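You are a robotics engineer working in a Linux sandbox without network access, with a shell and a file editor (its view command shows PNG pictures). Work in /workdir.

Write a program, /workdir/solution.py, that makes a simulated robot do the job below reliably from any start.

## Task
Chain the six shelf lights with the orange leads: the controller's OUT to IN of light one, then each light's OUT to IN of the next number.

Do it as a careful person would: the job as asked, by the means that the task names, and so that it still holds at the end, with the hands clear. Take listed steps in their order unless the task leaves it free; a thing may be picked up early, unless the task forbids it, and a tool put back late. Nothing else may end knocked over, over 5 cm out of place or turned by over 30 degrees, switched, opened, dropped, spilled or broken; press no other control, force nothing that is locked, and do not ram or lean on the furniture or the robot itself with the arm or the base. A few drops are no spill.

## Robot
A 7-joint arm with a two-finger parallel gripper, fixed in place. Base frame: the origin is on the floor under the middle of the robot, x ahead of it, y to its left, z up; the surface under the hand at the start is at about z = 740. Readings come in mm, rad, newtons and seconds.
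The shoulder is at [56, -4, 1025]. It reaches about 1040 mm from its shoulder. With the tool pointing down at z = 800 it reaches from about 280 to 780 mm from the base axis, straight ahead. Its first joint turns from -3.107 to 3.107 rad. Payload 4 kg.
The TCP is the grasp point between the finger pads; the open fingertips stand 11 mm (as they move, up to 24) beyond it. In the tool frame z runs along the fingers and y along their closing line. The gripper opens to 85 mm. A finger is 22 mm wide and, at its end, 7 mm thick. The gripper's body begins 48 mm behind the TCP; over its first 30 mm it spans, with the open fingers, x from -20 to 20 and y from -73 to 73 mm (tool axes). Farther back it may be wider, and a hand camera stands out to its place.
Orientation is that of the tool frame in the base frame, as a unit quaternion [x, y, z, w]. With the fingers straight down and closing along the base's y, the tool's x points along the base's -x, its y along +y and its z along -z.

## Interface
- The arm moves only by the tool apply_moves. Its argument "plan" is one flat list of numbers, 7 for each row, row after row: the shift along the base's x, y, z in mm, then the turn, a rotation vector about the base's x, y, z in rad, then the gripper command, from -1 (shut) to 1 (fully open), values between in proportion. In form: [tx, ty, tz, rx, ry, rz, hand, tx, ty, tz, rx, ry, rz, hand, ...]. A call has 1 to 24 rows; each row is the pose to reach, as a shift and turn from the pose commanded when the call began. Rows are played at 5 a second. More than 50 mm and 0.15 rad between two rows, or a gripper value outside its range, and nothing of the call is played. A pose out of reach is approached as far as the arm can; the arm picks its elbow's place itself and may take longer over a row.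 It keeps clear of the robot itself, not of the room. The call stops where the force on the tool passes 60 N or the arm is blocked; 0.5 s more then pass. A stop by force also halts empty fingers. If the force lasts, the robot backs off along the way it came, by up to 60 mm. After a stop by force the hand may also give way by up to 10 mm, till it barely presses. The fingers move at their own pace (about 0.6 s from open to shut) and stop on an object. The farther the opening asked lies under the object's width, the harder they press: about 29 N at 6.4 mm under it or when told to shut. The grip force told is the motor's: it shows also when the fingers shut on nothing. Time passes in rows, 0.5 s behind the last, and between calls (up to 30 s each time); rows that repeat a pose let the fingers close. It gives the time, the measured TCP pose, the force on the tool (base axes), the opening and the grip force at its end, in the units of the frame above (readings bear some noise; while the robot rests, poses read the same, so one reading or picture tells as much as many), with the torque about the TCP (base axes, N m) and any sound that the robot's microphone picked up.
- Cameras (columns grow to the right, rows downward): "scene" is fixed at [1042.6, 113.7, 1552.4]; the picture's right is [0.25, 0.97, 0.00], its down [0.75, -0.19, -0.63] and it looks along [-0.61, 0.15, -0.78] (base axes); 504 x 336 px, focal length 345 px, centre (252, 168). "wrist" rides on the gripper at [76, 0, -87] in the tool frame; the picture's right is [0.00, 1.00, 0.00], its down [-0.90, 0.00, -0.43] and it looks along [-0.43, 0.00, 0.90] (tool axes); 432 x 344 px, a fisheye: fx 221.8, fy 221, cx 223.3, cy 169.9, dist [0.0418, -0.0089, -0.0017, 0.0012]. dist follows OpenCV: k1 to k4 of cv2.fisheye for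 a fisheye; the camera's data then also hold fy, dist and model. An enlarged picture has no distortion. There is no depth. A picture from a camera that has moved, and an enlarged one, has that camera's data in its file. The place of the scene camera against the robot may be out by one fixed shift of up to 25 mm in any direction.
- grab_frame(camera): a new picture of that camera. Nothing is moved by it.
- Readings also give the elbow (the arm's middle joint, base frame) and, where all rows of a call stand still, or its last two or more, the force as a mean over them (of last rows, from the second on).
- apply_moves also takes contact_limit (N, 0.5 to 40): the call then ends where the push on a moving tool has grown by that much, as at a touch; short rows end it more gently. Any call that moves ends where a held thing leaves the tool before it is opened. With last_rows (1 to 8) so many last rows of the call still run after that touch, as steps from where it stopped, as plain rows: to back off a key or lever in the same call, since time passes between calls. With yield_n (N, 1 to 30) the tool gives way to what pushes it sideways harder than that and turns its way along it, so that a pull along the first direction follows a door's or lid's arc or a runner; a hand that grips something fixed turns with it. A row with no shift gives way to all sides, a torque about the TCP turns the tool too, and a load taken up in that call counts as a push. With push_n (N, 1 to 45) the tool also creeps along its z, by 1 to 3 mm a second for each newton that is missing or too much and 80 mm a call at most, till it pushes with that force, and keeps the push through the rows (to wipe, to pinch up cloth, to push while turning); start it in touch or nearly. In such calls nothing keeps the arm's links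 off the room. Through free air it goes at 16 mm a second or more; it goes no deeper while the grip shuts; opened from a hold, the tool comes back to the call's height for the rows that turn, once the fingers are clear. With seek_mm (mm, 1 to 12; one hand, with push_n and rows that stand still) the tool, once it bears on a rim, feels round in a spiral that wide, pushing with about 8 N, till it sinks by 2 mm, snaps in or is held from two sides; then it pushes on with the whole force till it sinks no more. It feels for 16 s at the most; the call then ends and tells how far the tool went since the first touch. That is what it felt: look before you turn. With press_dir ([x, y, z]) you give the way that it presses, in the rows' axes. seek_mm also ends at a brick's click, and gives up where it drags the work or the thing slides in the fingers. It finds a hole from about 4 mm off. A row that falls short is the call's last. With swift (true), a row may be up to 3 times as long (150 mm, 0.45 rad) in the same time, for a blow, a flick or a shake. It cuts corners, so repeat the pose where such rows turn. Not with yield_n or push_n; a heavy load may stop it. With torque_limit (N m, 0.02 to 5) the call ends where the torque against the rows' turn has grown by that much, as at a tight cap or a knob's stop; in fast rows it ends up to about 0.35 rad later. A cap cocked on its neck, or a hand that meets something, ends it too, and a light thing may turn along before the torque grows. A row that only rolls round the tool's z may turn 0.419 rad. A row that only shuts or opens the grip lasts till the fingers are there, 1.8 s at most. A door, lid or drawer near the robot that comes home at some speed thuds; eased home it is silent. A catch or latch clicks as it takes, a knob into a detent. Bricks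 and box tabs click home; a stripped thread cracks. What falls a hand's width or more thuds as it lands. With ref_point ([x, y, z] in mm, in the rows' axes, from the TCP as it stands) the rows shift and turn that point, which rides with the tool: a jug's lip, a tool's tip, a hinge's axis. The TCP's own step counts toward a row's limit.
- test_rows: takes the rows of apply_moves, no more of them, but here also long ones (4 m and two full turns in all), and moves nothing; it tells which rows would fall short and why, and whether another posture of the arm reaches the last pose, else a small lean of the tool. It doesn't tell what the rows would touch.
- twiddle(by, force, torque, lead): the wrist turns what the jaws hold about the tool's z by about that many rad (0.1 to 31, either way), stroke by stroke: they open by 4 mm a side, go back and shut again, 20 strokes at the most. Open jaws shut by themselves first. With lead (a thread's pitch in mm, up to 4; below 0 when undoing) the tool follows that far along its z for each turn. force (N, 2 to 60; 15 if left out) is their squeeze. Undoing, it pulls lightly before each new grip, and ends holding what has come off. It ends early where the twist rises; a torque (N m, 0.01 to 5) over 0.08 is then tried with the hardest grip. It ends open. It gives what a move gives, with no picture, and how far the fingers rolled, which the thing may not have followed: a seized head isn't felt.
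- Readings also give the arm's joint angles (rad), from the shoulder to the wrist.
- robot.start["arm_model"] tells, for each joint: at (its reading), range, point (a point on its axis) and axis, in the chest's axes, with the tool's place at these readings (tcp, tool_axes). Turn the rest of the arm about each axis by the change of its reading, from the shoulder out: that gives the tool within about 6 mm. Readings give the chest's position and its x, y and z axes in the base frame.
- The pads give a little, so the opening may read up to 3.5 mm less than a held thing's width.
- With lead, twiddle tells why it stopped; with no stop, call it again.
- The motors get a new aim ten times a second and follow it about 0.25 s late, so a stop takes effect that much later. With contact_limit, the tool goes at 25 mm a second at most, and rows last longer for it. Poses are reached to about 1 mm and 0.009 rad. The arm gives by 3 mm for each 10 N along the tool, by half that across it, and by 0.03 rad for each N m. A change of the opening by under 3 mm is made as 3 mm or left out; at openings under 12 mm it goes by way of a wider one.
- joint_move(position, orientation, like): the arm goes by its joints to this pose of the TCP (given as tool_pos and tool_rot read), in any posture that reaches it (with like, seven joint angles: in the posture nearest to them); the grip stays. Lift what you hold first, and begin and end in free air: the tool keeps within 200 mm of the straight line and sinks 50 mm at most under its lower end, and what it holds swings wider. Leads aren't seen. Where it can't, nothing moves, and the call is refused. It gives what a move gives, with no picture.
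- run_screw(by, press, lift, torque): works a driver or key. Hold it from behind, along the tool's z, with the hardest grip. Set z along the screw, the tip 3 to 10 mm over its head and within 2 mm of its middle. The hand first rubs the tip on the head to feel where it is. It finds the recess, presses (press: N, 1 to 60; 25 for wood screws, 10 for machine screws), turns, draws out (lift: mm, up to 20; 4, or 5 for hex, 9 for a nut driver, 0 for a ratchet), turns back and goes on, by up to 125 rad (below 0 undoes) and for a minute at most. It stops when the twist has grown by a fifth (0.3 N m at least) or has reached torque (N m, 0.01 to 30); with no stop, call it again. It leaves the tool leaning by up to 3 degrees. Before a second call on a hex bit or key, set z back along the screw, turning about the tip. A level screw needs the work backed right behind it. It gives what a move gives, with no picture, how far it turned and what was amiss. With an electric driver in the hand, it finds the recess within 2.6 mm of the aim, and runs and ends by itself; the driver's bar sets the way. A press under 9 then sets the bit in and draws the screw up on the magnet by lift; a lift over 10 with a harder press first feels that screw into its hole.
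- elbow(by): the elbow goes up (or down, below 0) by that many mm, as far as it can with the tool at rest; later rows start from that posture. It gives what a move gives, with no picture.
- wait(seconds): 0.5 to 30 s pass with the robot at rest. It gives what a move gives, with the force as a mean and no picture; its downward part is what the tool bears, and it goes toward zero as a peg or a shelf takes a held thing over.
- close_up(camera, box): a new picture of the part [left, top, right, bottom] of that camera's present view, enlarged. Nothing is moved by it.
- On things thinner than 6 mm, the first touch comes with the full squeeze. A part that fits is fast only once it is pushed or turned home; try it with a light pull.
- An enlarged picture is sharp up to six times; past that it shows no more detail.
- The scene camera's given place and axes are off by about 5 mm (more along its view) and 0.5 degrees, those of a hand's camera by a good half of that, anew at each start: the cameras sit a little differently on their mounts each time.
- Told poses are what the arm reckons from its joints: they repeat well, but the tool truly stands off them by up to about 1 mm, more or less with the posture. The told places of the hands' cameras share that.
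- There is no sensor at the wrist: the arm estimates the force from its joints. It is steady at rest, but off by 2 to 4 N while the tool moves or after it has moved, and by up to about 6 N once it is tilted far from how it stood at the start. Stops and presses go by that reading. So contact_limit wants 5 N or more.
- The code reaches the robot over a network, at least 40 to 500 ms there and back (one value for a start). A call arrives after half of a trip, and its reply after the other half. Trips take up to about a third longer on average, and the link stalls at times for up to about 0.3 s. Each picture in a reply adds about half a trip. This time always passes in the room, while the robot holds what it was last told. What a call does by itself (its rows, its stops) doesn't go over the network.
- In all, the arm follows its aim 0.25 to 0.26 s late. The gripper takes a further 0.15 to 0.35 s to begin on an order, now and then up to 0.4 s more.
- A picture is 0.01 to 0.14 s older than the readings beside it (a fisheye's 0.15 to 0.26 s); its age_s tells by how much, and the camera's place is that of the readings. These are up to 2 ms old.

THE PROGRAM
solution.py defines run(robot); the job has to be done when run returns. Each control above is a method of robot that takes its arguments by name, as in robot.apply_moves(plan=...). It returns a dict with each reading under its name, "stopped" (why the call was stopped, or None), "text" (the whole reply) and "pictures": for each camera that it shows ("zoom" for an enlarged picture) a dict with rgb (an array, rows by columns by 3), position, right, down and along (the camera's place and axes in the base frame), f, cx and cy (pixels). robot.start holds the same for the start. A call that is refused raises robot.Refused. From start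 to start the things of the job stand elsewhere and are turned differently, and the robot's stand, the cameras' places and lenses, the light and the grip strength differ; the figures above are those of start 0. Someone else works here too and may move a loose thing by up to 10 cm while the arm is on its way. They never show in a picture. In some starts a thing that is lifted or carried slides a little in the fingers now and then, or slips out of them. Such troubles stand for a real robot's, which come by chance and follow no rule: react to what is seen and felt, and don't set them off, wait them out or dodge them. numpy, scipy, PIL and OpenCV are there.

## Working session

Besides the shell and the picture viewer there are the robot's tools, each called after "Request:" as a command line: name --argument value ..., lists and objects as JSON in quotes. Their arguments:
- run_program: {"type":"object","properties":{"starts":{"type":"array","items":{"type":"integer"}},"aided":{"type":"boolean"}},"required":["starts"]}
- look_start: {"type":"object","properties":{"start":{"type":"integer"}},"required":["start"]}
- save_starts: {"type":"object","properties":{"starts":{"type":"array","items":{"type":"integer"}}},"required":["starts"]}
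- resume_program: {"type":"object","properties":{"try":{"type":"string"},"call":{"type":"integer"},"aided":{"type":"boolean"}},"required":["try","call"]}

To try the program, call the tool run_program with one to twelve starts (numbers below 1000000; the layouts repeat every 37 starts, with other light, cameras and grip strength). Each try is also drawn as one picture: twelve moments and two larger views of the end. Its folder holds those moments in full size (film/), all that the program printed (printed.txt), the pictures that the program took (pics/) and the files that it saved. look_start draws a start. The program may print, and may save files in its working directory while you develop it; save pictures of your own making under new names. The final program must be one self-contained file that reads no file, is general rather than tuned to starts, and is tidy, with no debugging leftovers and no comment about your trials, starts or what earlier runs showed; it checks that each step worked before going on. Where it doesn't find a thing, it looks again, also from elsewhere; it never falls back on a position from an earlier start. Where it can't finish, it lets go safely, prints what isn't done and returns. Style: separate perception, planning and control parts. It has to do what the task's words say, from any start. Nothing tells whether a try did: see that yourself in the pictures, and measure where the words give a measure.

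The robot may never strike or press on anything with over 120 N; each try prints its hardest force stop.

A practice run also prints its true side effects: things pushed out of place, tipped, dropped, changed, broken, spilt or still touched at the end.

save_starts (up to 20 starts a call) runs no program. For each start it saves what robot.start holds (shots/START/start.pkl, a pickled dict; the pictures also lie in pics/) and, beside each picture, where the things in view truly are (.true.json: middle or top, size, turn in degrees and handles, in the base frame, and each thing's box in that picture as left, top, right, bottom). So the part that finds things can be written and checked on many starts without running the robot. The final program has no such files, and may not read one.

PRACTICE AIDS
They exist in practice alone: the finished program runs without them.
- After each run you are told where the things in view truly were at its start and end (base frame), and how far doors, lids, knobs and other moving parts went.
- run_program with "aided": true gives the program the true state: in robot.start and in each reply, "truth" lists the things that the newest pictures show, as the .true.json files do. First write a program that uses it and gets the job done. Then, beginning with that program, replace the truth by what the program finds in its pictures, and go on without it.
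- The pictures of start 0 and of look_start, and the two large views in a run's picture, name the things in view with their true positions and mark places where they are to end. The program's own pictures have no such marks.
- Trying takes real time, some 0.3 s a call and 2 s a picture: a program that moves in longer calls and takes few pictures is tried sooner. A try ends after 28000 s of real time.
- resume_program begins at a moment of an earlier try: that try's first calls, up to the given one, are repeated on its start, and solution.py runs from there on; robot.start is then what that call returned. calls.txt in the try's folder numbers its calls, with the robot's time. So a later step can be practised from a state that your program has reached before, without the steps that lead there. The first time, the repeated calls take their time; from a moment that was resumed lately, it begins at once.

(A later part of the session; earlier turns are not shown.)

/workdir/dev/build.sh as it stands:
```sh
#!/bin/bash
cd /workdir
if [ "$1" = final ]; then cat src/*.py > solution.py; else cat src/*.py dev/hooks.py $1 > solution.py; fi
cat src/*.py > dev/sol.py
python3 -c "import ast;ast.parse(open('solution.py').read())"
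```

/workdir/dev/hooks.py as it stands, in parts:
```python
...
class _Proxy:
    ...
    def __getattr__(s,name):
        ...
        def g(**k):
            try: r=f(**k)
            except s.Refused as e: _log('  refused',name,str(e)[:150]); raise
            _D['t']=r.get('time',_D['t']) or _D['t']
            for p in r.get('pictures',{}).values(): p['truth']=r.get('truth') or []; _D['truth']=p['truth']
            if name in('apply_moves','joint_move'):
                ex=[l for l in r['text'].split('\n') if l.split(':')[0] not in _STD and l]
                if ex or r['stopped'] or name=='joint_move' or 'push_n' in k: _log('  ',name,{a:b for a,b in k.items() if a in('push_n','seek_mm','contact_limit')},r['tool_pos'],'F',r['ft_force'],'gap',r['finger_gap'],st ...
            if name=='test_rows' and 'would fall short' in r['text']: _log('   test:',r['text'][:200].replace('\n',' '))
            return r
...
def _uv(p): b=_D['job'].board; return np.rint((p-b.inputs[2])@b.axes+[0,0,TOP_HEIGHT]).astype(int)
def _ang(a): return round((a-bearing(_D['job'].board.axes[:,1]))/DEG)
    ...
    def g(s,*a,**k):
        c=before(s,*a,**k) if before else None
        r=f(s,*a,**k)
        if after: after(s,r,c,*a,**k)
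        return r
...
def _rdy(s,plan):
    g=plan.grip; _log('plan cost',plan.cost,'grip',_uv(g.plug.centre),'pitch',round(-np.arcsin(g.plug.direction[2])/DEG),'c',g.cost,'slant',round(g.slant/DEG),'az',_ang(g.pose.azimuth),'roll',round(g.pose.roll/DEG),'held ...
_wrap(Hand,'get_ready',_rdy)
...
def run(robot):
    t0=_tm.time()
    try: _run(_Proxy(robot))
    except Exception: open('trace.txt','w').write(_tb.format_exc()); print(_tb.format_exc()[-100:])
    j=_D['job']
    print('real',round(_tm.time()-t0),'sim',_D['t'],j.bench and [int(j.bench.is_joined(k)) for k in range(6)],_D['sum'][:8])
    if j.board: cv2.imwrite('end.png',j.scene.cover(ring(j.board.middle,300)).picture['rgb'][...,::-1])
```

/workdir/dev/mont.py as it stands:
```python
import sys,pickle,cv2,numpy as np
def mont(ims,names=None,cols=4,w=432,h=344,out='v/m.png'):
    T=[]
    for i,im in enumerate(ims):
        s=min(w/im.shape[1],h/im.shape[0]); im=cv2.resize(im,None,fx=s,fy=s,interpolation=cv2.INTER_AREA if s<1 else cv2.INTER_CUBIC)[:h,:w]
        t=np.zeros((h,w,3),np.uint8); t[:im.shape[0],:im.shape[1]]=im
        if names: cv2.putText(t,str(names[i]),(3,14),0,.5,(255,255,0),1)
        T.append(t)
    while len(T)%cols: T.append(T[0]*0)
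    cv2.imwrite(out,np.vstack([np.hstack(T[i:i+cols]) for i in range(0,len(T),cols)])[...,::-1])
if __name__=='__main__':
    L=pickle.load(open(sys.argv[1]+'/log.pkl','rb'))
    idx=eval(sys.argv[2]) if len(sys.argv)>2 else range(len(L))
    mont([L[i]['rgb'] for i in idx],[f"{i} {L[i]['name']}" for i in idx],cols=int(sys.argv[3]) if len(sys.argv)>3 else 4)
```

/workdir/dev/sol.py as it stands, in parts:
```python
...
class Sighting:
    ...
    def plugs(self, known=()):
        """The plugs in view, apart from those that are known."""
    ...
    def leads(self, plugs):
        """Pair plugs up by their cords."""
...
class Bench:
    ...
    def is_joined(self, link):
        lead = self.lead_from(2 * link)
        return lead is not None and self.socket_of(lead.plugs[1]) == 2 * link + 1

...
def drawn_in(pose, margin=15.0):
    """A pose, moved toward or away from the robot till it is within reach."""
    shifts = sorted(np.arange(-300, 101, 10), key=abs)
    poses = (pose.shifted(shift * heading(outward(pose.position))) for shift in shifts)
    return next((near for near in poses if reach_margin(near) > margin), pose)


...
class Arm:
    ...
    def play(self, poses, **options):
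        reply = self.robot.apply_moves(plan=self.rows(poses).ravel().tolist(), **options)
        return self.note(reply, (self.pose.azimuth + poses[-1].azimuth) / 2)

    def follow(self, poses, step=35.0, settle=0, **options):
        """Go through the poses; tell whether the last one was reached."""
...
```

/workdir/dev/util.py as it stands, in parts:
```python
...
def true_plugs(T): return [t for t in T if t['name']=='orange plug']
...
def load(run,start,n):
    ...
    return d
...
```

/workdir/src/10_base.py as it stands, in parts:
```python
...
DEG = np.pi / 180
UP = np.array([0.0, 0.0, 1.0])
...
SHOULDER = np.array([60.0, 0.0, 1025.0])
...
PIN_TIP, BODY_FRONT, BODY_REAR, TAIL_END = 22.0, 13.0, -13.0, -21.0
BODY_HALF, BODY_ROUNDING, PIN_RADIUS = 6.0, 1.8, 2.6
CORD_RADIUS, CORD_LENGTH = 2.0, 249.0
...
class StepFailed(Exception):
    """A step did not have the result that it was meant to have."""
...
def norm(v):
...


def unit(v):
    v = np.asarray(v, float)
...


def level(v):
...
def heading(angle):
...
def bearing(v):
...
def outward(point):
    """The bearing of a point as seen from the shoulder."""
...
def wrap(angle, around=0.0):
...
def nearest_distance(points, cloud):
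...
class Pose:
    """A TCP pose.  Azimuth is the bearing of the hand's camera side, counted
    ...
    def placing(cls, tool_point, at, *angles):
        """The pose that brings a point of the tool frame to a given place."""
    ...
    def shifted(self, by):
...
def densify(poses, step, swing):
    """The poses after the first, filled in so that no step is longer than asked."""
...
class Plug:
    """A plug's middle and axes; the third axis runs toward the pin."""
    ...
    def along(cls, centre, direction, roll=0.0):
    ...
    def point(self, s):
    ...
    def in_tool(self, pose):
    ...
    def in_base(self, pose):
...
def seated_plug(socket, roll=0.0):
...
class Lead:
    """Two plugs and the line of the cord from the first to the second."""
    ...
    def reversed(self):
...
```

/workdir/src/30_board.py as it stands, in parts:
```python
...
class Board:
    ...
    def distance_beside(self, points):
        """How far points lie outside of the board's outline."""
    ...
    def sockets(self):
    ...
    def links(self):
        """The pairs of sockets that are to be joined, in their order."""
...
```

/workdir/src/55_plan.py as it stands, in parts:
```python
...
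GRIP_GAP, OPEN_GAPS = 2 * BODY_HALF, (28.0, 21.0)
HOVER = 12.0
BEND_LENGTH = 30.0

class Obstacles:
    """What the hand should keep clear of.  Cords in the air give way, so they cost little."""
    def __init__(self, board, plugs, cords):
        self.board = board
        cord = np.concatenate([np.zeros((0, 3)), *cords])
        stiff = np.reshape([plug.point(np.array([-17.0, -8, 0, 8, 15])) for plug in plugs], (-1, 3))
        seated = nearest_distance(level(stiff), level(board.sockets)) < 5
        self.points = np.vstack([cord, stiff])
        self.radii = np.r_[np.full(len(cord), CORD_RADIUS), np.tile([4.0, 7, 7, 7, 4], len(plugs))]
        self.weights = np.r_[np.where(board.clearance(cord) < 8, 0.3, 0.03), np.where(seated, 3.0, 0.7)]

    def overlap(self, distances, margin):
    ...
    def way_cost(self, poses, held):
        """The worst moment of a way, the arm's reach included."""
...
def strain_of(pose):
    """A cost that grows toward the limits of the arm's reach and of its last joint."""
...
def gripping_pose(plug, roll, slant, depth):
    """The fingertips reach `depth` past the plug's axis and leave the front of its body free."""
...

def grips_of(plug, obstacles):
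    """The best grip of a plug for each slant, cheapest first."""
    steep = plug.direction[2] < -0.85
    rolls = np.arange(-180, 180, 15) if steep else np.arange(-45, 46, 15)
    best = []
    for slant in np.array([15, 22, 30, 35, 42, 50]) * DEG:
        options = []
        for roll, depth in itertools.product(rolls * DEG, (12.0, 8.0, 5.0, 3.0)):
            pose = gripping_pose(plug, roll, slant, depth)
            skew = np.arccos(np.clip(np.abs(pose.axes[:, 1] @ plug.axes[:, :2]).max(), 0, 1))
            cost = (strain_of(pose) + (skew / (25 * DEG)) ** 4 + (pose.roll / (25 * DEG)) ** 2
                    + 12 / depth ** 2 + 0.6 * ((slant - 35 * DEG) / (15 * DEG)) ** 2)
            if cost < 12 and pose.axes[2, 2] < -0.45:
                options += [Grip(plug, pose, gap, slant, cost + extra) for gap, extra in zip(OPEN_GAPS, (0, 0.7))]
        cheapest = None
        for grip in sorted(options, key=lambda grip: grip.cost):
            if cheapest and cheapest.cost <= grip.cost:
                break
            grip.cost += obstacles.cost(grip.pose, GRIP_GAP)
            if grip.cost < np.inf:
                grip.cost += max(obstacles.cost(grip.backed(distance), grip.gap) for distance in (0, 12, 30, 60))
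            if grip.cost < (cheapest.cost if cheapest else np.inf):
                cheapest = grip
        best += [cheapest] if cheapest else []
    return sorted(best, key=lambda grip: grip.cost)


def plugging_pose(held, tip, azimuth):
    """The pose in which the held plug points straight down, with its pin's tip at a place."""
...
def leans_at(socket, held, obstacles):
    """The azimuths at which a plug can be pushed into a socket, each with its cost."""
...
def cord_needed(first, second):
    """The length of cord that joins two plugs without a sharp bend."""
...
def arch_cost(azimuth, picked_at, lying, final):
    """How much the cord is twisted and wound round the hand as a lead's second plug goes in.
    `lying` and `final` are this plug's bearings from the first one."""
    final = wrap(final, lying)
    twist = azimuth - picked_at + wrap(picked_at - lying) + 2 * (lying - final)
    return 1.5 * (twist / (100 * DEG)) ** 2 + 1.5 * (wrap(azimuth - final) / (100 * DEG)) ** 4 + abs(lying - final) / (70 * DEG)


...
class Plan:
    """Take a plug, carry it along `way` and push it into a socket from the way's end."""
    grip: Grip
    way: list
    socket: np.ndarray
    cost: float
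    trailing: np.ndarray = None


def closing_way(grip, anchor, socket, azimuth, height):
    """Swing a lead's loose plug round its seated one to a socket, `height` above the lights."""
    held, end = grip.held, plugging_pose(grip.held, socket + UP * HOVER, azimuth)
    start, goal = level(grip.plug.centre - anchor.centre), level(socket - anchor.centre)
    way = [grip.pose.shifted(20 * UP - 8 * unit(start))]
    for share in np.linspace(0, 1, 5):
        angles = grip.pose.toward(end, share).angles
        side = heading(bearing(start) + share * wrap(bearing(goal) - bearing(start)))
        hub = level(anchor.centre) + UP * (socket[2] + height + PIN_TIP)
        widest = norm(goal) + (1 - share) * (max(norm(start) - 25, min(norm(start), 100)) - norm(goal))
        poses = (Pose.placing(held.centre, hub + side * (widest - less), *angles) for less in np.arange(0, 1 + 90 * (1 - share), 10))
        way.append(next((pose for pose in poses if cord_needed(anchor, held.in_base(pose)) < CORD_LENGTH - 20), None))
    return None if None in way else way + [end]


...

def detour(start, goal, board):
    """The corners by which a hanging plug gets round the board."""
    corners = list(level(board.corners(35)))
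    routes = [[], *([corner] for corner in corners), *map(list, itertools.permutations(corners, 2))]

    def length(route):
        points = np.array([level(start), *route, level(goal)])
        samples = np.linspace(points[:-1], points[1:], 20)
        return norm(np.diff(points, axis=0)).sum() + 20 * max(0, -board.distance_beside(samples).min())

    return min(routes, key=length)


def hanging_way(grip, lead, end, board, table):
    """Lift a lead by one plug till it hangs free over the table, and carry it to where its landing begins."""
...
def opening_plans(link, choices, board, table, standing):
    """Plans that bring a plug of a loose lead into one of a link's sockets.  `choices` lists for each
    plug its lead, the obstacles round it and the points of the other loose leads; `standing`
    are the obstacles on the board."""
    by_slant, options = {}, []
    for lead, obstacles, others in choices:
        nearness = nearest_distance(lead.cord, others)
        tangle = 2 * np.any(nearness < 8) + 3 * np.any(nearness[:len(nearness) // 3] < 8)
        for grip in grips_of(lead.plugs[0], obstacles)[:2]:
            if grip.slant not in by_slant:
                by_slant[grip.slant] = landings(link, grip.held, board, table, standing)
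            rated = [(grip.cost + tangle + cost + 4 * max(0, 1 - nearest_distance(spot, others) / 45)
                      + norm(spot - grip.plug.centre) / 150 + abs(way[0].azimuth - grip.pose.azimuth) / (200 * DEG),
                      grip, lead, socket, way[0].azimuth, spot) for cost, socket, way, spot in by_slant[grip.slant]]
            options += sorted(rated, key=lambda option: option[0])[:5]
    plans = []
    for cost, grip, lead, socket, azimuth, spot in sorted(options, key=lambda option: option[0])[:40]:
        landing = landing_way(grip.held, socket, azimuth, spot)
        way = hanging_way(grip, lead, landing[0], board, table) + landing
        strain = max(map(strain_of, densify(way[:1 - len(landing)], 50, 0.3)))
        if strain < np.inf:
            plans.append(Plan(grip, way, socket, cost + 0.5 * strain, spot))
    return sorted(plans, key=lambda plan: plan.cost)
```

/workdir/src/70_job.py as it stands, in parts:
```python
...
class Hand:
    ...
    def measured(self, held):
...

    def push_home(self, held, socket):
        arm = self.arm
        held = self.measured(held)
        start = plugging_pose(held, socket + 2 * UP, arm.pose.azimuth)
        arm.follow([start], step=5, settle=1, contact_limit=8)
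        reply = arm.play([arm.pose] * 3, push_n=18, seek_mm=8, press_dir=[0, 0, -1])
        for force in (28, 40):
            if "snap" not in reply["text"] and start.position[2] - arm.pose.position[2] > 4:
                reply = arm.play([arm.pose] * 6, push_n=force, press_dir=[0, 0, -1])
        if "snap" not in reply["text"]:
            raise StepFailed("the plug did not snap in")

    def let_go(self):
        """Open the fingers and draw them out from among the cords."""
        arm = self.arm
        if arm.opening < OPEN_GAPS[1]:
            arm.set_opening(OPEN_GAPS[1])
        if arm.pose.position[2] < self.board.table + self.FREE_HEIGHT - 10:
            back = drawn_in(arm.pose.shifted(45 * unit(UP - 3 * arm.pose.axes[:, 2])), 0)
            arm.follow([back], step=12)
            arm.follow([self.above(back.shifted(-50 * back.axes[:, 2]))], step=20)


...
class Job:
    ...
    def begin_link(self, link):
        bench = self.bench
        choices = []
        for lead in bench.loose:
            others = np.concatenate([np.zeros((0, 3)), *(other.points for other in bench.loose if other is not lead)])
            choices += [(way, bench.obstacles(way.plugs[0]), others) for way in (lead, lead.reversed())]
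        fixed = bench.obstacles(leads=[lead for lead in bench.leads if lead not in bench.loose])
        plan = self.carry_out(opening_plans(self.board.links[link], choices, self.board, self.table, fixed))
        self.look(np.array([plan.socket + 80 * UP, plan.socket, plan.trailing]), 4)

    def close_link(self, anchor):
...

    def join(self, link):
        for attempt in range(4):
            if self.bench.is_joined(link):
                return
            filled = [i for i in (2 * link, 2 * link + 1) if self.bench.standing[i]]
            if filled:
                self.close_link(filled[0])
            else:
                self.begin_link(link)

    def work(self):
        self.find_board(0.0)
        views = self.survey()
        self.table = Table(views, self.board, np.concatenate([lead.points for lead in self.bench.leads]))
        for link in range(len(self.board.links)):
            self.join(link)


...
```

```bash
cd /workdir
python3 - <<'E'
s=open('src/55_plan.py').read()
a=s.index('def closing_way'); b=s.index('def detour(')
new='''def closing_way(grip, anchor, socket, azimuth):
    """Lift a lead's loose plug as high as its cord allows, turn it there and bring it down to a socket."""
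    held, end = grip.held, plugging_pose(grip.held, socket + UP * HOVER, azimuth)
    start, goal = grip.plug.centre, held.in_base(end).centre
    inward = start + 0.45 * (anchor.centre - start)
    way = [grip.pose.shifted(20 * UP + 8 * unit(level(inward - start)))]
    stations = [(inward, (grip.pose.azimuth, min(grip.pose.tilt, 20 * DEG))),
                ((inward + goal) / 2, ((grip.pose.azimuth + azimuth) / 2, 0)), (goal, (azimuth, end.tilt / 2))]
    for place, angles in stations:
        poses = (drawn_in(Pose.placing(held.centre, level(place) + UP * (goal[2] + rise), *angles), 10) for rise in range(130, 0, -10))
        way.append(next((pose for pose in poses if cord_needed(anchor, held.in_base(pose)) < CORD_LENGTH - 25), None))
    return None if None in way else way + [end.shifted(15 * UP), end]


def closing_plans(lead, socket, obstacles):
    """Plans that bring the second plug of a lead, whose first one is seated, into a socket."""
    anchor, plug = lead.plugs
    lying, final = bearing(plug.centre - anchor.centre), bearing(socket - anchor.centre)
    options = [(grip.cost + cost + arch_cost(azimuth, grip.pose.azimuth, lying, final), grip, azimuth)
               for grip in grips_of(plug, obstacles) for azimuth, cost in leans_at(socket, grip.held, obstacles)]
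    plans = []
    for cost, grip, azimuth in sorted(options, key=lambda option: option[0]):
        way = closing_way(grip, anchor, socket, azimuth)
        cost += 0.6 * obstacles.way_cost(way, grip.held) if way else np.inf
        plans += [Plan(grip, way, socket, cost)] if cost < np.inf else []
        if len(plans) == 16:
            break
    return sorted(plans, key=lambda plan: plan.cost)


HANG_BEHIND, HANG_BELOW = 55.0, 182.0


def landing_way(held, socket, azimuth, lay):
    """Set the hanging plug of a lead down on its pin, topple it so that it lies as `lay`
    does, and take the held one from there to a socket."""
    touch = lay.point(PIN_TIP) + UP * (HANG_BELOW - BODY_HALF) + HANG_BEHIND * heading(azimuth)
    tips = [touch - back * lay.direction + rise * UP for back, rise in ((0, 40), (0, 4), (45, -20), (85, -55))]
    tips += [socket + UP * (HOVER + 20), socket + UP * HOVER]
    return [plugging_pose(held, tip, azimuth) for tip in tips]


def lays_round(socket, board, table, obstacles):
    """How the far plug of a lead that is plugged into a socket can be left on the table:
    the plug, and the cost of taking it from there with each of the slants."""
    obstacles, lays = Obstacles(board, [*obstacles.plugs, seated_plug(socket)], obstacles.cords), []
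    shapes = [(195, 0), *itertools.product([170], (-25, 0, 25)), *itertools.product([148], (-55, -28, 0, 28, 55))]
    for angle, (distance, bend) in itertools.product(np.arange(0, 360, 10) * DEG, shapes):
        lay = Plug.along(level(socket) + distance * heading(angle) + UP * (board.table + BODY_HALF), heading(angle + bend * DEG))
        margin, beside = table.margin(lay.centre)[0], board.distance_beside(lay.centre)
        if margin < 25 or beside < 20:
            continue
        cord = np.linspace(level(socket), level(lay.centre), 20)[2:]
        cost = (min(obstacles.overlap(nearest_distance(level(obstacles.points), cord), 10), 4) + (bend / 55) ** 2
                + ((185 - distance) / 50) ** 2 + 5 * max(0, 1 - margin / 70) + 5 * max(0, 1 - beside / 55))
        strayed = [Plug.along(lay.centre, heading(bearing(lay.direction) + error)) for error in np.array([-18, 0, 18]) * DEG]
        costs = {}
        for slant in FLAT_SLANTS:
            poses = [gripping_pose(plug, 0, slant, 5) for plug in strayed]
            strains = [strain_of(pose) for pose in poses]
            if strains[1] < np.inf:
                costs[slant] = cost + slant_cost(slant) + np.mean(
                    [min(strain + obstacles.cost(pose, OPEN_GAPS[0]), 12) for strain, pose in zip(strains, poses)])
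        lays += [(lay, costs)] if costs else []
    return lays


def beginnings(link, board, table, obstacles):
    """For each socket of a link, the lays of the far plug, rated by how well the link can then be closed."""
    found = []
    for first, second in (link, link[::-1]):
        closings = {slant: leans_at(second, usual_hold(slant), obstacles) for slant in FLAT_SLANTS}
        rated = []
        for lay, costs in lays_round(first, board, table, obstacles):
            picked_at, lying = wrap(bearing(lay.direction), outward(lay.centre)), bearing(lay.centre - first)
            rated.append((lay, min((costs[slant] + cost + arch_cost(azimuth, picked_at, lying, bearing(second - first))
                                    for slant in costs for azimuth, cost in closings[slant]), default=np.inf)))
        found.append((first, sorted(rated, key=lambda option: option[1])[:40]))
    return found


def landings(starts, held, obstacles):
    """Ways to begin a link: cost, the socket to begin with, the hand's azimuth and the far plug's lay."""
    options = []
    for socket, lays in starts:
        leans = leans_at(socket, held, obstacles)
        for lay, lay_cost in lays:
            rated = [(lay_cost + cost + 2 * (wrap(azimuth - bearing(socket - lay.centre)) / (100 * DEG)) ** 2, socket, azimuth, lay)
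                     for azimuth, cost in leans]
            options += sorted(rated, key=lambda option: option[0])[:3]
    found = [(cost + 0.6 * obstacles.way_cost(landing_way(held, *landing), held), *landing)
             for cost, *landing in sorted(options, key=lambda option: option[0])[:50]]
    return [option for option in found if option[0] < np.inf]


'''
s=s[:a]+new+s[b:]
a=s.index('    by_slant, options = {}, []')
s=s[:a]+'''    starts, by_slant, options = beginnings(link, board, table, standing), {}, []
    for lead, obstacles, others in choices:
        nearness = nearest_distance(lead.cord, others)
        tangle = 2 * np.any(nearness < 8) + 3 * np.any(nearness[:len(nearness) // 3] < 8)
        for grip in grips_of(lead.plugs[0], obstacles)[:2]:
            if grip.slant not in by_slant:
                by_slant[grip.slant] = landings(starts, grip.held, standing)
            rated = [(grip.cost + tangle + cost + 4 * max(0, 1 - nearest_distance(lay.centre, others) / 45)
                      + norm(lay.centre - grip.plug.centre) / 150 + abs(azimuth - grip.pose.azimuth) / (200 * DEG),
                      grip, lead, socket, azimuth, lay) for cost, socket, azimuth, lay in by_slant[grip.slant]]
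            options += sorted(rated, key=lambda option: option[0])[:5]
    plans = []
    for cost, grip, lead, socket, azimuth, lay in sorted(options, key=lambda option: option[0])[:40]:
        landing = landing_way(grip.held, socket, azimuth, lay)
        way = hanging_way(grip, lead, landing[0], board, table) + landing
        strain = max(map(strain_of, densify(way[:1 - len(landing)], 50, 0.3)))
        if strain < np.inf:
            plans.append(Plan(grip, way, socket, cost + 0.5 * strain, lay))
    return sorted(plans, key=lambda plan: plan.cost)


'''
s=s.replace('''        self.board = board
        cord = np''','''        self.board, self.plugs, self.cords = board, plugs, cords
        cord = np''')
s=s.replace('''HOVER = 12.0
''','''FLAT_SLANTS = (35 * DEG, 42 * DEG, 50 * DEG)
HOVER = 12.0
''')
s=s.replace("+ 12 / depth ** 2 + 0.6 * ((slant - 35 * DEG) / (15 * DEG)) ** 2)","+ 12 / depth ** 2 + slant_cost(slant))")
s=s.replace('''def grips_of(''','''def usual_hold(slant):
    """A plug in the tool frame, when it has been taken from the table."""
    plug = Plug.along(np.zeros(3), heading(0))
    return plug.in_tool(gripping_pose(plug, 0, slant, 5))


def slant_cost(slant):
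    return 0.6 * ((slant - 35 * DEG) / (15 * DEG)) ** 2


def grips_of(''')
s=s.replace("    trailing: np.ndarray = None","    lay: Plug = None")
open('src/55_plan.py','w').write(s)

s=open('src/70_job.py').read()
s=s.replace("plan.trailing]","plan.lay.centre]")
a=s.index('    def push_home'); b=s.index('    def let_go')
s=s[:a]+'''    def press(self, force):
        """Push straight down till the force is met; tell whether the plug snapped in."""
        rows = [self.arm.pose.shifted(-UP * depth) for depth in np.arange(1.3, 30, 1.3)]
        return "snap" in self.arm.play(rows, contact_limit=force)["text"]

    def push_home(self, held, socket):
        arm = self.arm
        held = self.measured(held)
        start = plugging_pose(held, socket + 2 * UP, arm.pose.azimuth)
        arm.follow([start], step=5, settle=1, contact_limit=8)
        if self.press(24):
            return
        if start.position[2] - arm.pose.position[2] < 4.5:
            arm.follow([start], step=5, settle=1)
            if "snap" in arm.play([arm.pose] * 3, push_n=18, seek_mm=8, press_dir=[0, 0, -1])["text"]:
                return
        if start.position[2] - arm.pose.position[2] < 4.5 or not self.press(36):
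            raise StepFailed("the plug did not snap in")

'''+s[b:]
a=s.index('    def join(self'); b=s.index('    def work(')
s=s[:a]+'''    def join(self, link):
        for attempt in range(4):
            if self.bench.is_joined(link):
                return
            filled = [i for i in (2 * link, 2 * link + 1) if self.bench.standing[i]]
            if len(filled) == 2:
                return
            if filled:
                self.close_link(filled[0])
            else:
                self.begin_link(link)

'''+s[b:]
open('src/70_job.py','w').write(s)
s=open('dev/hooks.py').read()
s=s.replace("None if plan.trailing is None else _uv(plan.trailing)[:2])","plan.lay and (_uv(plan.lay.centre)[:2].tolist(),_ang(bearing(plan.lay.direction))))")
s=s.replace("print(_tb.format_exc()[-100:])","print(_tb.format_exc()[-60:])")
s=s.replace("str(ex or r['stopped'])[:230]","str(ex or r['stopped']).replace('; the commanded pose is now the measured one','')[:200]")
open('dev/hooks.py','w').write(s)
E
dev/build.sh; cat > dev/t11.py <<'E'
from util import *
for s,n in ((0,3),(7,3),(8,4)):
    d=load(11,s,n); b=d['board']; B=d['after']; T=load(11,s,n+1)['table']
    uv=lambda p:np.rint((p-b.inputs[2])@b.axes)[:2].astype(int); ang=lambda a:round((a-bearing(b.axes[:,1]))/DEG)
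    for link in range(6):
        t0=time.time(); ch=[]
        for lead in B.loose:
            oth=np.concatenate([np.zeros((0,3)),*(x.points for x in B.loose if x is not lead)]); ch+=[(x,B.obstacles(x.plugs[0]),oth) for x in (lead,lead.reversed())]
        P=opening_plans(b.links[link],ch,b,T,B.obstacles(leads=[l for l in B.leads if l not in B.loose]))
        if not P: print('none'); break
        p=P[0]; t1=time.time(); B.leads=[l for l in B.leads if p.grip.plug not in l.plugs]
        A=seated_plug(p.socket); Bp=p.lay; ia=int(norm(b.sockets-p.socket).argmin()); B.standing[ia]=A
        q=closing_plans(Lead((A,Bp),None),b.sockets[ia^1],B.obstacles(Bp)); B.standing[ia^1]=seated_plug(b.sockets[ia^1])
        print(s,link,f'{p.cost:.1f}',uv(p.grip.plug.centre),ang(p.grip.pose.azimuth),'->',uv(p.socket),ang(p.way[-1].azimuth),'lay',uv(Bp.centre),ang(bearing(Bp.direction)),'|',q and (round(q[0].cost,1),round(q[0].grip.slant/DEG),uv(q[0].socket).tolist(),ang(q[0].way[-1].azimuth)),f'{t1-t0:.1f} {time.time()-t1:.1f}s')
E
python3 dev/t11.py | sed 's/np.float64//' | cut -c1-200
```

```text
0 0 5.2 [-69 151] 1 -> [  8 170] -101 lay [-121   59] 106 | ((2.6), 50, [0, 90], 152) 5.6 0.5s
0 1 3.3 [ 18 -79] 84 -> [72 90] -82 lay [-96 -10] 121 | ((1.4), 50, [0, 0], 154) 4.6 0.4s
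0 2 5.4 [ 294 -144] -95 -> [72  0] 38 lay [ 223 -124] -129 | ((3.6), 42, [201, 90], -94) 3.9 0.5s
0 3 4.8 [ 283 -196] -99 -> [130   0] 32 lay [ 257 -148] -139 | ((3.6), 35, [130, 90], 80) 4.6 0.4s
0 4 4.2 [425 159] -5 -> [201   0] 36 lay [ 328 -148] -139 | ((1.6), 35, [331, 0], -85) 4.1 0.4s
0 5 6.0 [433 254] 23 -> [259  90] 81 lay [427  62] -99 | ((3.7), 50, [259, 0], -162) 3.2 0.3s
7 0 7.4 [-82 117] 6 -> [ 0 90] -94 lay [-141   -5] 99 | ((19.3), 42, [8, 169], 132) 3.6 0.5s
7 1 6.8 [  14 -104] 93 -> [72 90] -88 lay [  51 -104] -186 | ((3.8), 50, [0, 0], 112) 4.6 0.5s
7 2 5.8 [ 300 -143] -91 -> [72  0] 82 lay [ 229 -115] -126 | ((4.5), 50, [201, 90], -99) 4.0 0.4s
7 3 5.5 [  40 -169] 84 -> [129   0] -56 lay [  29 -137] 119 | ((4.8), 30, [129, 90], -93) 3.4 0.5s
7 4 6.9 [350 262] 26 -> [201   0] 57 lay [ 319 -123] -111 | ((1.5), 30, [330, 0], -87) 4.2 0.4s
7 5 6.3 [412 146] -8 -> [259  90] 101 lay [428 101] -61 | ((5.0), 50, [259, 0], -152) 3.5 0.3s
8 0 6.6 [-88 126] 0 -> [ 0 88] -95 lay [-143   -3] 98 | ((14.9), 42, [8, 167], 109) 3.4 0.5s
8 1 5.0 [  67 -103] 87 -> [70 88] 91 lay [  45 -105] -187 | ((5.7), 50, [0, 0], 110) 4.4 0.5s
8 2 8.4 [402 212] -2 -> [71  0] 55 lay [ 206 -103] -127 | ((5.4), 50, [198, 88], -123) 3.3 0.4s
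8 3 6.8 [   2 -147] 88 -> [127  88] 87 lay [ 170 -102] -167 | ((2.2), 50, [127, 0], -155) 3.0 0.3s
8 4 3.3 [ 360 -181] -97 -> [198   0] 55 lay [ 353 -119] -127 | ((2.0), 50, [254, 0], -106) 3.6 0.3s
none
```

```bash
cd /workdir && cat > dev/t16.py <<'E'
from util import *
d=load(11,7,3); b=d['board']; B=d['after']
uv=lambda p:np.rint((p-b.inputs[2])@b.axes)[:2].astype(int); ang=lambda a:round((a-bearing(b.axes[:,1]))/DEG)
ob=Obstacles(b,[seated_plug(b.inputs[1])],[])
for sl in (30,35,42,50): print(sl,[(ang(a),round(float(c),1)) for a,c in leans_at(b.outputs[0],usual_hold(sl*DEG),ob)])
d=load(11,8,4); b=d['board']; B=d['after']; T=load(11,8,5)['table']; print(uv(SHOULDER),[uv(s) for s in b.links[5]])
for p in B.leads[1].plugs: print(uv(p.centre),ang(bearing(p.direction)),ang(outward(p.centre)),norm(level(p.centre-SHOULDER)),[(round(g.slant/DEG),round(g.cost,1)) for g in grips_of(p,B.obstacles(p))])
for so,l in beginnings(b.links[5],b,T,Obstacles(b,[],[])): print(uv(so),[(uv(x.centre).tolist(),ang(bearing(x.direction)),round(float(c),1)) for x,c in l[:4]])
for i in range(12):
    T=json.load(open(f'shots/{i}/pics/000_scene.true.json'))['things']
    print(i,sorted([round(norm(level(np.array(t['centre'])-SHOULDER))) for t in true_plugs(T)]))
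E
python3 dev/t16.py | sed 's/np.float64//g' | cut -c1-300
```

```text
30 [(-168, 3.0), (-156, 1.4), (-144, 0.5), (-132, 0.0), (-120, 0.0), (-108, 0.7), (132, 0.7), (144, 0.0), (156, 0.0), (168, 0.5), (180, 1.4), (192, 3.0)]
35 [(-168, 3.0), (-156, 1.4), (-144, 0.4), (-132, 0.0), (-120, 0.0), (-108, 0.2), (132, 0.2), (144, 0.0), (156, 0.0), (168, 0.4), (180, 1.4), (192, 3.0)]
42 [(-168, 3.0), (-156, 1.4), (-144, 0.4), (-132, 0.0), (-120, 0.0), (-108, 0.0), (132, 0.0), (144, 0.0), (156, 0.0), (168, 0.4), (180, 1.4), (192, 3.0)]
50 [(-168, 3.0), (-156, 1.4), (-144, 0.4), (-132, 0.0), (-120, 0.0), (-108, 0.0), (132, 0.0), (144, 0.0), (156, 0.0), (168, 0.4), (180, 1.4), (192, 3.0)]
[  17 -578] [array([325,   0]), array([254,  88])]
[514 -46] -176 -43 728.1881072138453 []
[486 234] 5 -30 938.049192418661 []
[325   0] [([428, 135], -12, 1.7), ([414, 173], -27, 1.7), ([443, 155], -37, 1.9), ([428, 135], -37, 2.0)]
[254  88] [([416, 37], -82, 1.4), ([423, 66], -72, 1.6), ([424, 96], -62, 1.8), ([420, 125], -52, 2.0)]
0 [385, 389, 419, 420, 436, 455, 470, 504, 697, 765]
1 [411, 445, 456, 471, 499, 514, 541, 617, 724, 884]
2 [437, 454, 472, 477, 483, 499, 509, 531, 738, 795]
3 [428, 435, 462, 481, 502, 526, 577, 678, 712, 956]
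4 [372, 414, 418, 420, 440, 443, 492, 498, 696, 740]
5 [391, 399, 422, 434, 441, 465, 469, 475, 692, 707]
6 [404, 440, 453, 459, 497, 498, 525, 666, 722, 885]
7 [423, 444, 468, 477, 482, 493, 513, 518, 755, 777]
8 [429, 430, 437, 477, 505, 529, 570, 629, 714, 882]
9 [396, 435, 441, 488, 530, 534, 558, 641, 711, 912]
10 [333, 359, 367, 373, 439, 460, 479, 575, 619, 725]
11 [470, 473, 502, 538, 549, 570, 603, 699, 759, 979]
```

```bash
cd /workdir
python3 - <<'E'
s=open('src/55_plan.py').read()
s=s.replace("return 1.5 * (twist / (100 * DEG)) ** 2 + 1.5 * (wrap(azimuth - final) / (100 * DEG)) ** 4 + abs(lying - final) / (70 * DEG)","return 0.5 * (twist / (100 * DEG)) ** 2 + 1.2 * (wrap(azimuth - final) / (100 * DEG)) ** 4 + abs(lying - final) / (150 * DEG)")
open('src/55_plan.py','w').write(s)
E
dev/build.sh
```

```text
(no output)
```

Request:
run_program --starts '[0,2,4,5,7,10]' --aided true

```text
start 0: the program ran to its end; ended at 128 s after 97 calls; force stops 0; side effects: none; picture: runs/012_start0/film.png
truly, at the start (base frame, mm): orange lead middle [291.0, 507.0, 744.0]; orange plug middle [199.0, 395.0, 746.0], turned -39.0 degrees; orange plug middle [383.0, 618.0, 746.0], turned -39.0 degrees; orange lead middle [331.0, 235.0, 744.0]; orange plug middle [424.0, 124.0, 746.0], turned 40.0 degrees; orange plug middle [238.0, 346.0, 746.0], turned 40.0 degrees; orange lead middle [367.0, 261.0, 744.0]; orange plug middle [467.0, 157.0, 746.0], turned 44.0 degrees; orange plug middle [267.0, 366.0, 746.0], turned 44.0 degrees; orange lead middle [397.0, 282.0, 744.0]; orange plug middle [496.0, 176.0, 746.0], turned 43.0 degrees; orange plug middle [298.0, 388.0, 746.0], turned 43.0 degrees; orange lead middle [658.0, 202.0, 744.0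]; orange plug middle [553.0, 103.0, 746.0], turned -47.0 degrees; orange plug middle [763.0, 302.0, 746.0], turned -47.0 degrees; orange lead middle [780.0, 233.0, 744.0]
truly, at the end (base frame, mm): orange lead middle [381.0, 627.0, 788.0]; orange plug middle [267.0, 600.0, 746.0], turned -65.0 degrees; orange plug middle [453.0, 582.0, 788.0], turned -142.0 degrees; orange lead middle [331.0, 235.0, 744.0]; orange plug middle [424.0, 124.0, 746.0], turned 40.0 degrees; orange plug middle [238.0, 346.0, 746.0], turned 40.0 degrees; orange lead middle [367.0, 261.0, 744.0]; orange plug middle [467.0, 157.0, 746.0], turned 44.0 degrees; orange plug middle [267.0, 366.0, 746.0], turned 44.0 degrees; orange lead middle [397.0, 282.0, 744.0]; orange plug middle [496.0, 176.0, 746.0], turned 43.0 degrees; orange plug middle [298.0, 388.0, 746.0], turned 43.0 degrees; orange lead middle [658.0, 202.0, 744.0]; orange plug middle [553.0, 103.0, 746.0], turned -47.0 degrees; orange plug middle [763.0, 302.0, 746.0], turned -47.0 degrees; orange lead middle [780.0, 233.0, 744.0]
 be reached")
<run_path>.StepFailed: no plug can be reached

real 154 sim 126.0 [0, 0, 0, 0, 0, 0] ['126:no plug can be reached']

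start 2: the program ran to its end; ended at 162 s after 131 calls; force stops 0; side effects: none; picture: runs/012_start2/film.png
truly, at the start (base frame, mm): orange lead middle [308.0, 550.0, 744.0]; orange plug middle [203.0, 450.0, 746.0], turned -47.0 degrees; orange plug middle [414.0, 648.0, 746.0], turned -47.0 degrees; orange lead middle [427.0, 231.0, 744.0]; orange plug middle [521.0, 121.0, 746.0], turned 41.0 degrees; orange plug middle [333.0, 341.0, 746.0], turned 41.0 degrees; orange lead middle [361.0, 329.0, 744.0]; orange plug middle [457.0, 221.0, 746.0], turned 42.0 degrees; orange plug middle [265.0, 437.0, 746.0], turned 42.0 degrees; orange lead middle [406.0, 336.0, 744.0]; orange plug middle [503.0, 229.0, 746.0], turned 42.0 degrees; orange plug middle [309.0, 444.0, 746.0], turned 42.0 degrees; orange lead middle [679.0, 231.0, 744.0]; orange plug middle [575.0, 130.0, 746.0], turned -46.0 degrees; orange plug middle [782.0, 332.0, 746.0], turned -46.0 degrees; orange lead middle [784.0, 232.0, 744.0]
truly, at the end (base frame, mm): orange lead middle [308.0, 550.0, 744.0]; orange plug middle [203.0, 450.0, 746.0], turned -47.0 degrees; orange plug middle [414.0, 648.0, 746.0], turned -47.0 degrees; orange lead middle [427.0, 231.0, 744.0]; orange plug middle [521.0, 121.0, 746.0], turned 41.0 degrees; orange plug middle [333.0, 341.0, 746.0], turned 41.0 degrees; orange lead middle [338.0, 585.0, 785.0]; orange plug middle [207.0, 573.0, 746.0], turned -74.0 degrees; orange plug middle [427.0, 563.0, 788.0], turned -129.0 degrees; orange lead middle [406.0, 336.0, 744.0]; orange plug middle [503.0, 229.0, 746.0], turned 42.0 degrees; orange plug middle [309.0, 444.0, 746.0], turned 42.0 degrees; orange lead middle [679.0,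 231.0, 744.0]; orange plug middle [575.0, 130.0, 746.0], turned -46.0 degrees; orange plug middle [782.0, 332.0, 746.0], turned -46.0 degrees; orange lead middle [784.0, 232.0, 744.0]
 be reached")
<run_path>.StepFailed: no plug can be reached

real 183 sim 161.9 [0, 0, 0, 0, 0, 0] ['162:no plug can be reached']

start 4: the program ran to its end; ended at 202 s after 111 calls; force stops 0; side effects: none; picture: runs/012_start4/film.png
truly, at the start (base frame, mm): orange lead middle [318.0, 492.0, 744.0]; orange plug middle [219.0, 387.0, 746.0], turned -43.0 degrees; orange plug middle [418.0, 597.0, 746.0], turned -43.0 degrees; orange lead middle [365.0, 201.0, 744.0]; orange plug middle [463.0, 94.0, 746.0], turned 42.0 degrees; orange plug middle [268.0, 308.0, 746.0], turned 42.0 degrees; orange lead middle [373.0, 259.0, 744.0]; orange plug middle [475.0, 156.0, 746.0], turned 45.0 degrees; orange plug middle [272.0, 362.0, 746.0], turned 45.0 degrees; orange lead middle [427.0, 249.0, 744.0]; orange plug middle [530.0, 147.0, 746.0], turned 45.0 degrees; orange plug middle [325.0, 351.0, 746.0], turned 45.0 degrees; orange lead middle [659.0, 134.0, 744.0]; orange plug middle [557.0, 31.0, 746.0], turned -45.0 degrees; orange plug middle [761.0, 236.0, 746.0], turned -45.0 degrees; orange lead middle [757.0, 163.0, 744.0]
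truly, at the end (base frame, mm): orange lead middle [412.0, 587.0, 789.0]; orange plug middle [298.0, 560.0, 746.0], turned -49.0 degrees; orange plug middle [489.0, 544.0, 789.0], turned -134.0 degrees; orange lead middle [365.0, 201.0, 744.0]; orange plug middle [463.0, 94.0, 746.0], turned 42.0 degrees; orange plug middle [268.0, 308.0, 746.0], turned 42.0 degrees; orange lead middle [373.0, 259.0, 744.0]; orange plug middle [475.0, 156.0, 746.0], turned 45.0 degrees; orange plug middle [272.0, 362.0, 746.0], turned 45.0 degrees; orange lead middle [427.0, 249.0, 744.0]; orange plug middle [530.0, 147.0, 746.0], turned 45.0 degrees; orange plug middle [325.0, 351.0, 746.0], turned 45.0 degrees; orange lead middle [659.0, 134.0, 744.0]; orange plug middle [557.0, 31.0, 746.0], turned -45.0 degrees; orange plug middle [761.0, 236.0, 746.0], turned -45.0 degrees; orange lead middle [757.0, 163.0, 744.0]
 be reached")
<run_path>.StepFailed: no plug can be reached

real 195 sim 198.2 [0, 0, 0, 0, 0, 0] ['198:no plug can be reached']

start 5: the program ran to its end; ended at 162 s after 110 calls; force stops 0; side effects: none; picture: runs/012_start5/film.png
truly, at the start (base frame, mm): orange lead middle [244.0, 545.0, 744.0]; orange plug middle [120.0, 471.0, 746.0], turned -59.0 degrees; orange plug middle [369.0, 619.0, 746.0], turned -59.0 degrees; orange lead middle [327.0, 253.0, 744.0]; orange plug middle [429.0, 151.0, 746.0], turned 45.0 degrees; orange plug middle [225.0, 355.0, 746.0], turned 45.0 degrees; orange lead middle [354.0, 275.0, 744.0]; orange plug middle [458.0, 174.0, 746.0], turned 46.0 degrees; orange plug middle [251.0, 376.0, 746.0], turned 46.0 degrees; orange lead middle [378.0, 310.0, 744.0]; orange plug middle [481.0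, 207.0, 746.0], turned 45.0 degrees; orange plug middle [276.0, 412.0, 746.0], turned 45.0 degrees; orange lead middle [606.0, 165.0, 744.0]; orange plug middle [495.0, 72.0, 746.0], turned -50.0 degrees; orange plug middle [718.0, 258.0, 746.0], turned -50.0 degrees; orange lead middle [762.0, 228.0, 744.0]
truly, at the end (base frame, mm): orange lead middle [400.0, 626.0, 789.0]; orange plug middle [286.0, 602.0, 746.0], turned -69.0 degrees; orange plug middle [471.0, 579.0, 788.0], turned -143.0 degrees; orange lead middle [327.0, 253.0, 744.0]; orange plug middle [429.0, 151.0, 746.0], turned 45.0 degrees; orange plug middle [225.0, 355.0, 746.0], turned 45.0 degrees; orange lead middle [354.0, 275.0, 744.0]; orange plug middle [458.0, 174.0, 746.0], turned 46.0 degrees; orange plug middle [251.0, 376.0, 746.0], turned 46.0 degrees; orange lead middle [378.0, 310.0, 744.0]; orange plug middle [481.0, 207.0, 746.0], turned 45.0 degrees; orange plug middle [276.0, 412.0, 746.0], turned 45.0 degrees; orange lead middle [606.0, 165.0, 744.0]; orange plug middle [495.0, 72.0, 746.0], turned -50.0 degrees; orange plug middle [718.0, 258.0, 746.0], turned -50.0 degrees; orange lead middle [762.0, 228.0, 744.0]
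 be reached")
<run_path>.StepFailed: no plug can be reached

real 174 sim 159.3 [0, 0, 0, 0, 0, 0] ['159:no plug can be reached']

start 7: the program ran to its end; ended at 136 s after 98 calls; force stops 0; side effects: none; picture: runs/012_start7/film.png
truly, at the start (base frame, mm): orange lead middle [282.0, 573.0, 744.0]; orange plug middle [195.0, 458.0, 746.0], turned -37.0 degrees; orange plug middle [370.0, 688.0, 746.0], turned -37.0 degrees; orange lead middle [350.0, 287.0, 744.0]; orange plug middle [444.0, 177.0, 746.0], turned 40.0 degrees; orange plug middle [257.0, 398.0, 746.0], turned 40.0 degrees; orange lead middle [363.0, 335.0, 744.0]; orange plug middle [466.0, 233.0, 746.0], turned 45.0 degrees; orange plug middle [261.0, 438.0, 746.0], turned 45.0 degrees; orange lead middle [392.0, 366.0, 744.0]; orange plug middle [501.0, 271.0, 746.0], turned 49.0 degrees; orange plug middle [284.0, 462.0, 746.0], turned 49.0 degrees; orange lead middle [629.0, 281.0, 745.0]; orange plug middle [515.0, 191.0, 746.0], turned -50.0 degrees; orange plug middle [746.0, 365.0, 748.0], turned -55.0 degrees; orange lead middle [728.0, 358.0, 744.0]
truly, at the end (base frame, mm): orange lead middle [326.0, 649.0, 787.0]; orange plug middle [197.0, 652.0, 746.0], turned -77.0 degrees; orange plug middle [409.0, 611.0, 788.0], turned -138.0 degrees; orange lead middle [350.0, 287.0, 744.0]; orange plug middle [444.0, 177.0, 746.0], turned 40.0 degrees; orange plug middle [257.0, 398.0, 746.0], turned 40.0 degrees; orange lead middle [363.0, 335.0, 744.0]; orange plug middle [466.0, 233.0, 746.0], turned 45.0 degrees; orange plug middle [261.0, 438.0, 746.0], turned 45.0 degrees; orange lead middle [392.0, 366.0, 744.0]; orange plug middle [501.0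, 271.0, 746.0], turned 49.0 degrees; orange plug middle [284.0, 462.0, 746.0], turned 49.0 degrees; orange lead middle [629.0, 281.0, 745.0]; orange plug middle [515.0, 191.0, 746.0], turned -50.0 degrees; orange plug middle [746.0, 365.0, 748.0], turned -55.0 degrees; orange lead middle [728.0, 358.0, 744.0]
 be reached")
<run_path>.StepFailed: no plug can be reached

real 161 sim 133.5 [0, 0, 0, 0, 0, 0] ['134:no plug can be reached']

start 10: the program ran to its end; ended at 444 s after 284 calls; force stops 0; side effects: lc lead5 a is still touched; picture: runs/012_start10/film.png
truly, at the start (base frame, mm): orange lead middle [283.0, 433.0, 744.0]; orange plug middle [164.0, 352.0, 746.0], turned -56.0 degrees; orange plug middle [403.0, 515.0, 746.0], turned -56.0 degrees; orange lead middle [445.0, 77.0, 744.0]; orange plug middle [538.0, -34.0, 746.0], turned 42.0 degrees; orange plug middle [361.0, 195.0, 746.0], turned 33.0 degrees; orange lead middle [386.0, 156.0, 744.0]; orange plug middle [495.0, 60.0, 746.0], turned 49.0 degrees; orange plug middle [278.0, 252.0, 746.0], turned 49.0 degrees; orange lead middle [405.0, 187.0, 744.0]; orange plug middle [511.0, 88.0, 746.0], turned 47.0 degrees; orange plug middle [299.0, 286.0, 746.0], turned 47.0 degrees; orange lead middle [709.0, 43.0, 744.0]; orange plug middle [630.0, -77.0, 746.0], turned -38.0 degrees; orange plug middle [763.0, 176.0, 746.0], turned -15.0 degrees; orange lead middle [712.0, 110.0, 743.0]
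truly, at the end (base frame, mm): orange lead middle [428.0, 480.0, 843.0]; orange plug middle [487.0, 487.0, 789.0], turned 55.0 degrees; orange plug middle [428.0, 431.0, 788.0], turned -101.0 degrees; orange lead middle [441.0, 72.0, 744.0]; orange plug middle [539.0, -35.0, 746.0], turned 43.0 degrees; orange plug middle [346.0, 181.0, 746.0], turned 41.0 degrees; orange lead middle [494.0, 287.0, 842.0]; orange plug middle [580.0, 298.0, 788.0], turned -132.0 degrees; orange lead middle [406.0, 382.0, 844.0]; orange plug middle [482.0, 384.0, 788.0], turned 180.0 degrees; orange lead middle [695.0, 44.0, 744.0]; orange plug middle [621.0, -80.0, 746.0], turned -35.0 degrees; orange plug middle [761.0, 174.0, 746.0], turned -24.0 degrees; orange lead middle [712.0, 110.0, 744.0]; orange plug middle [820.0, 206.0, 746.0], turned -46.0 degrees; scanner battery middle [700.0, -162.0, 746.0], turned 42.0 degrees
h>.StepFailed: the fingers did not close on the plug's body

real 545 sim 443.6 [1, 1, 1, 0, 0, 0] ["444:the fingers did not close on the plug's "]
```

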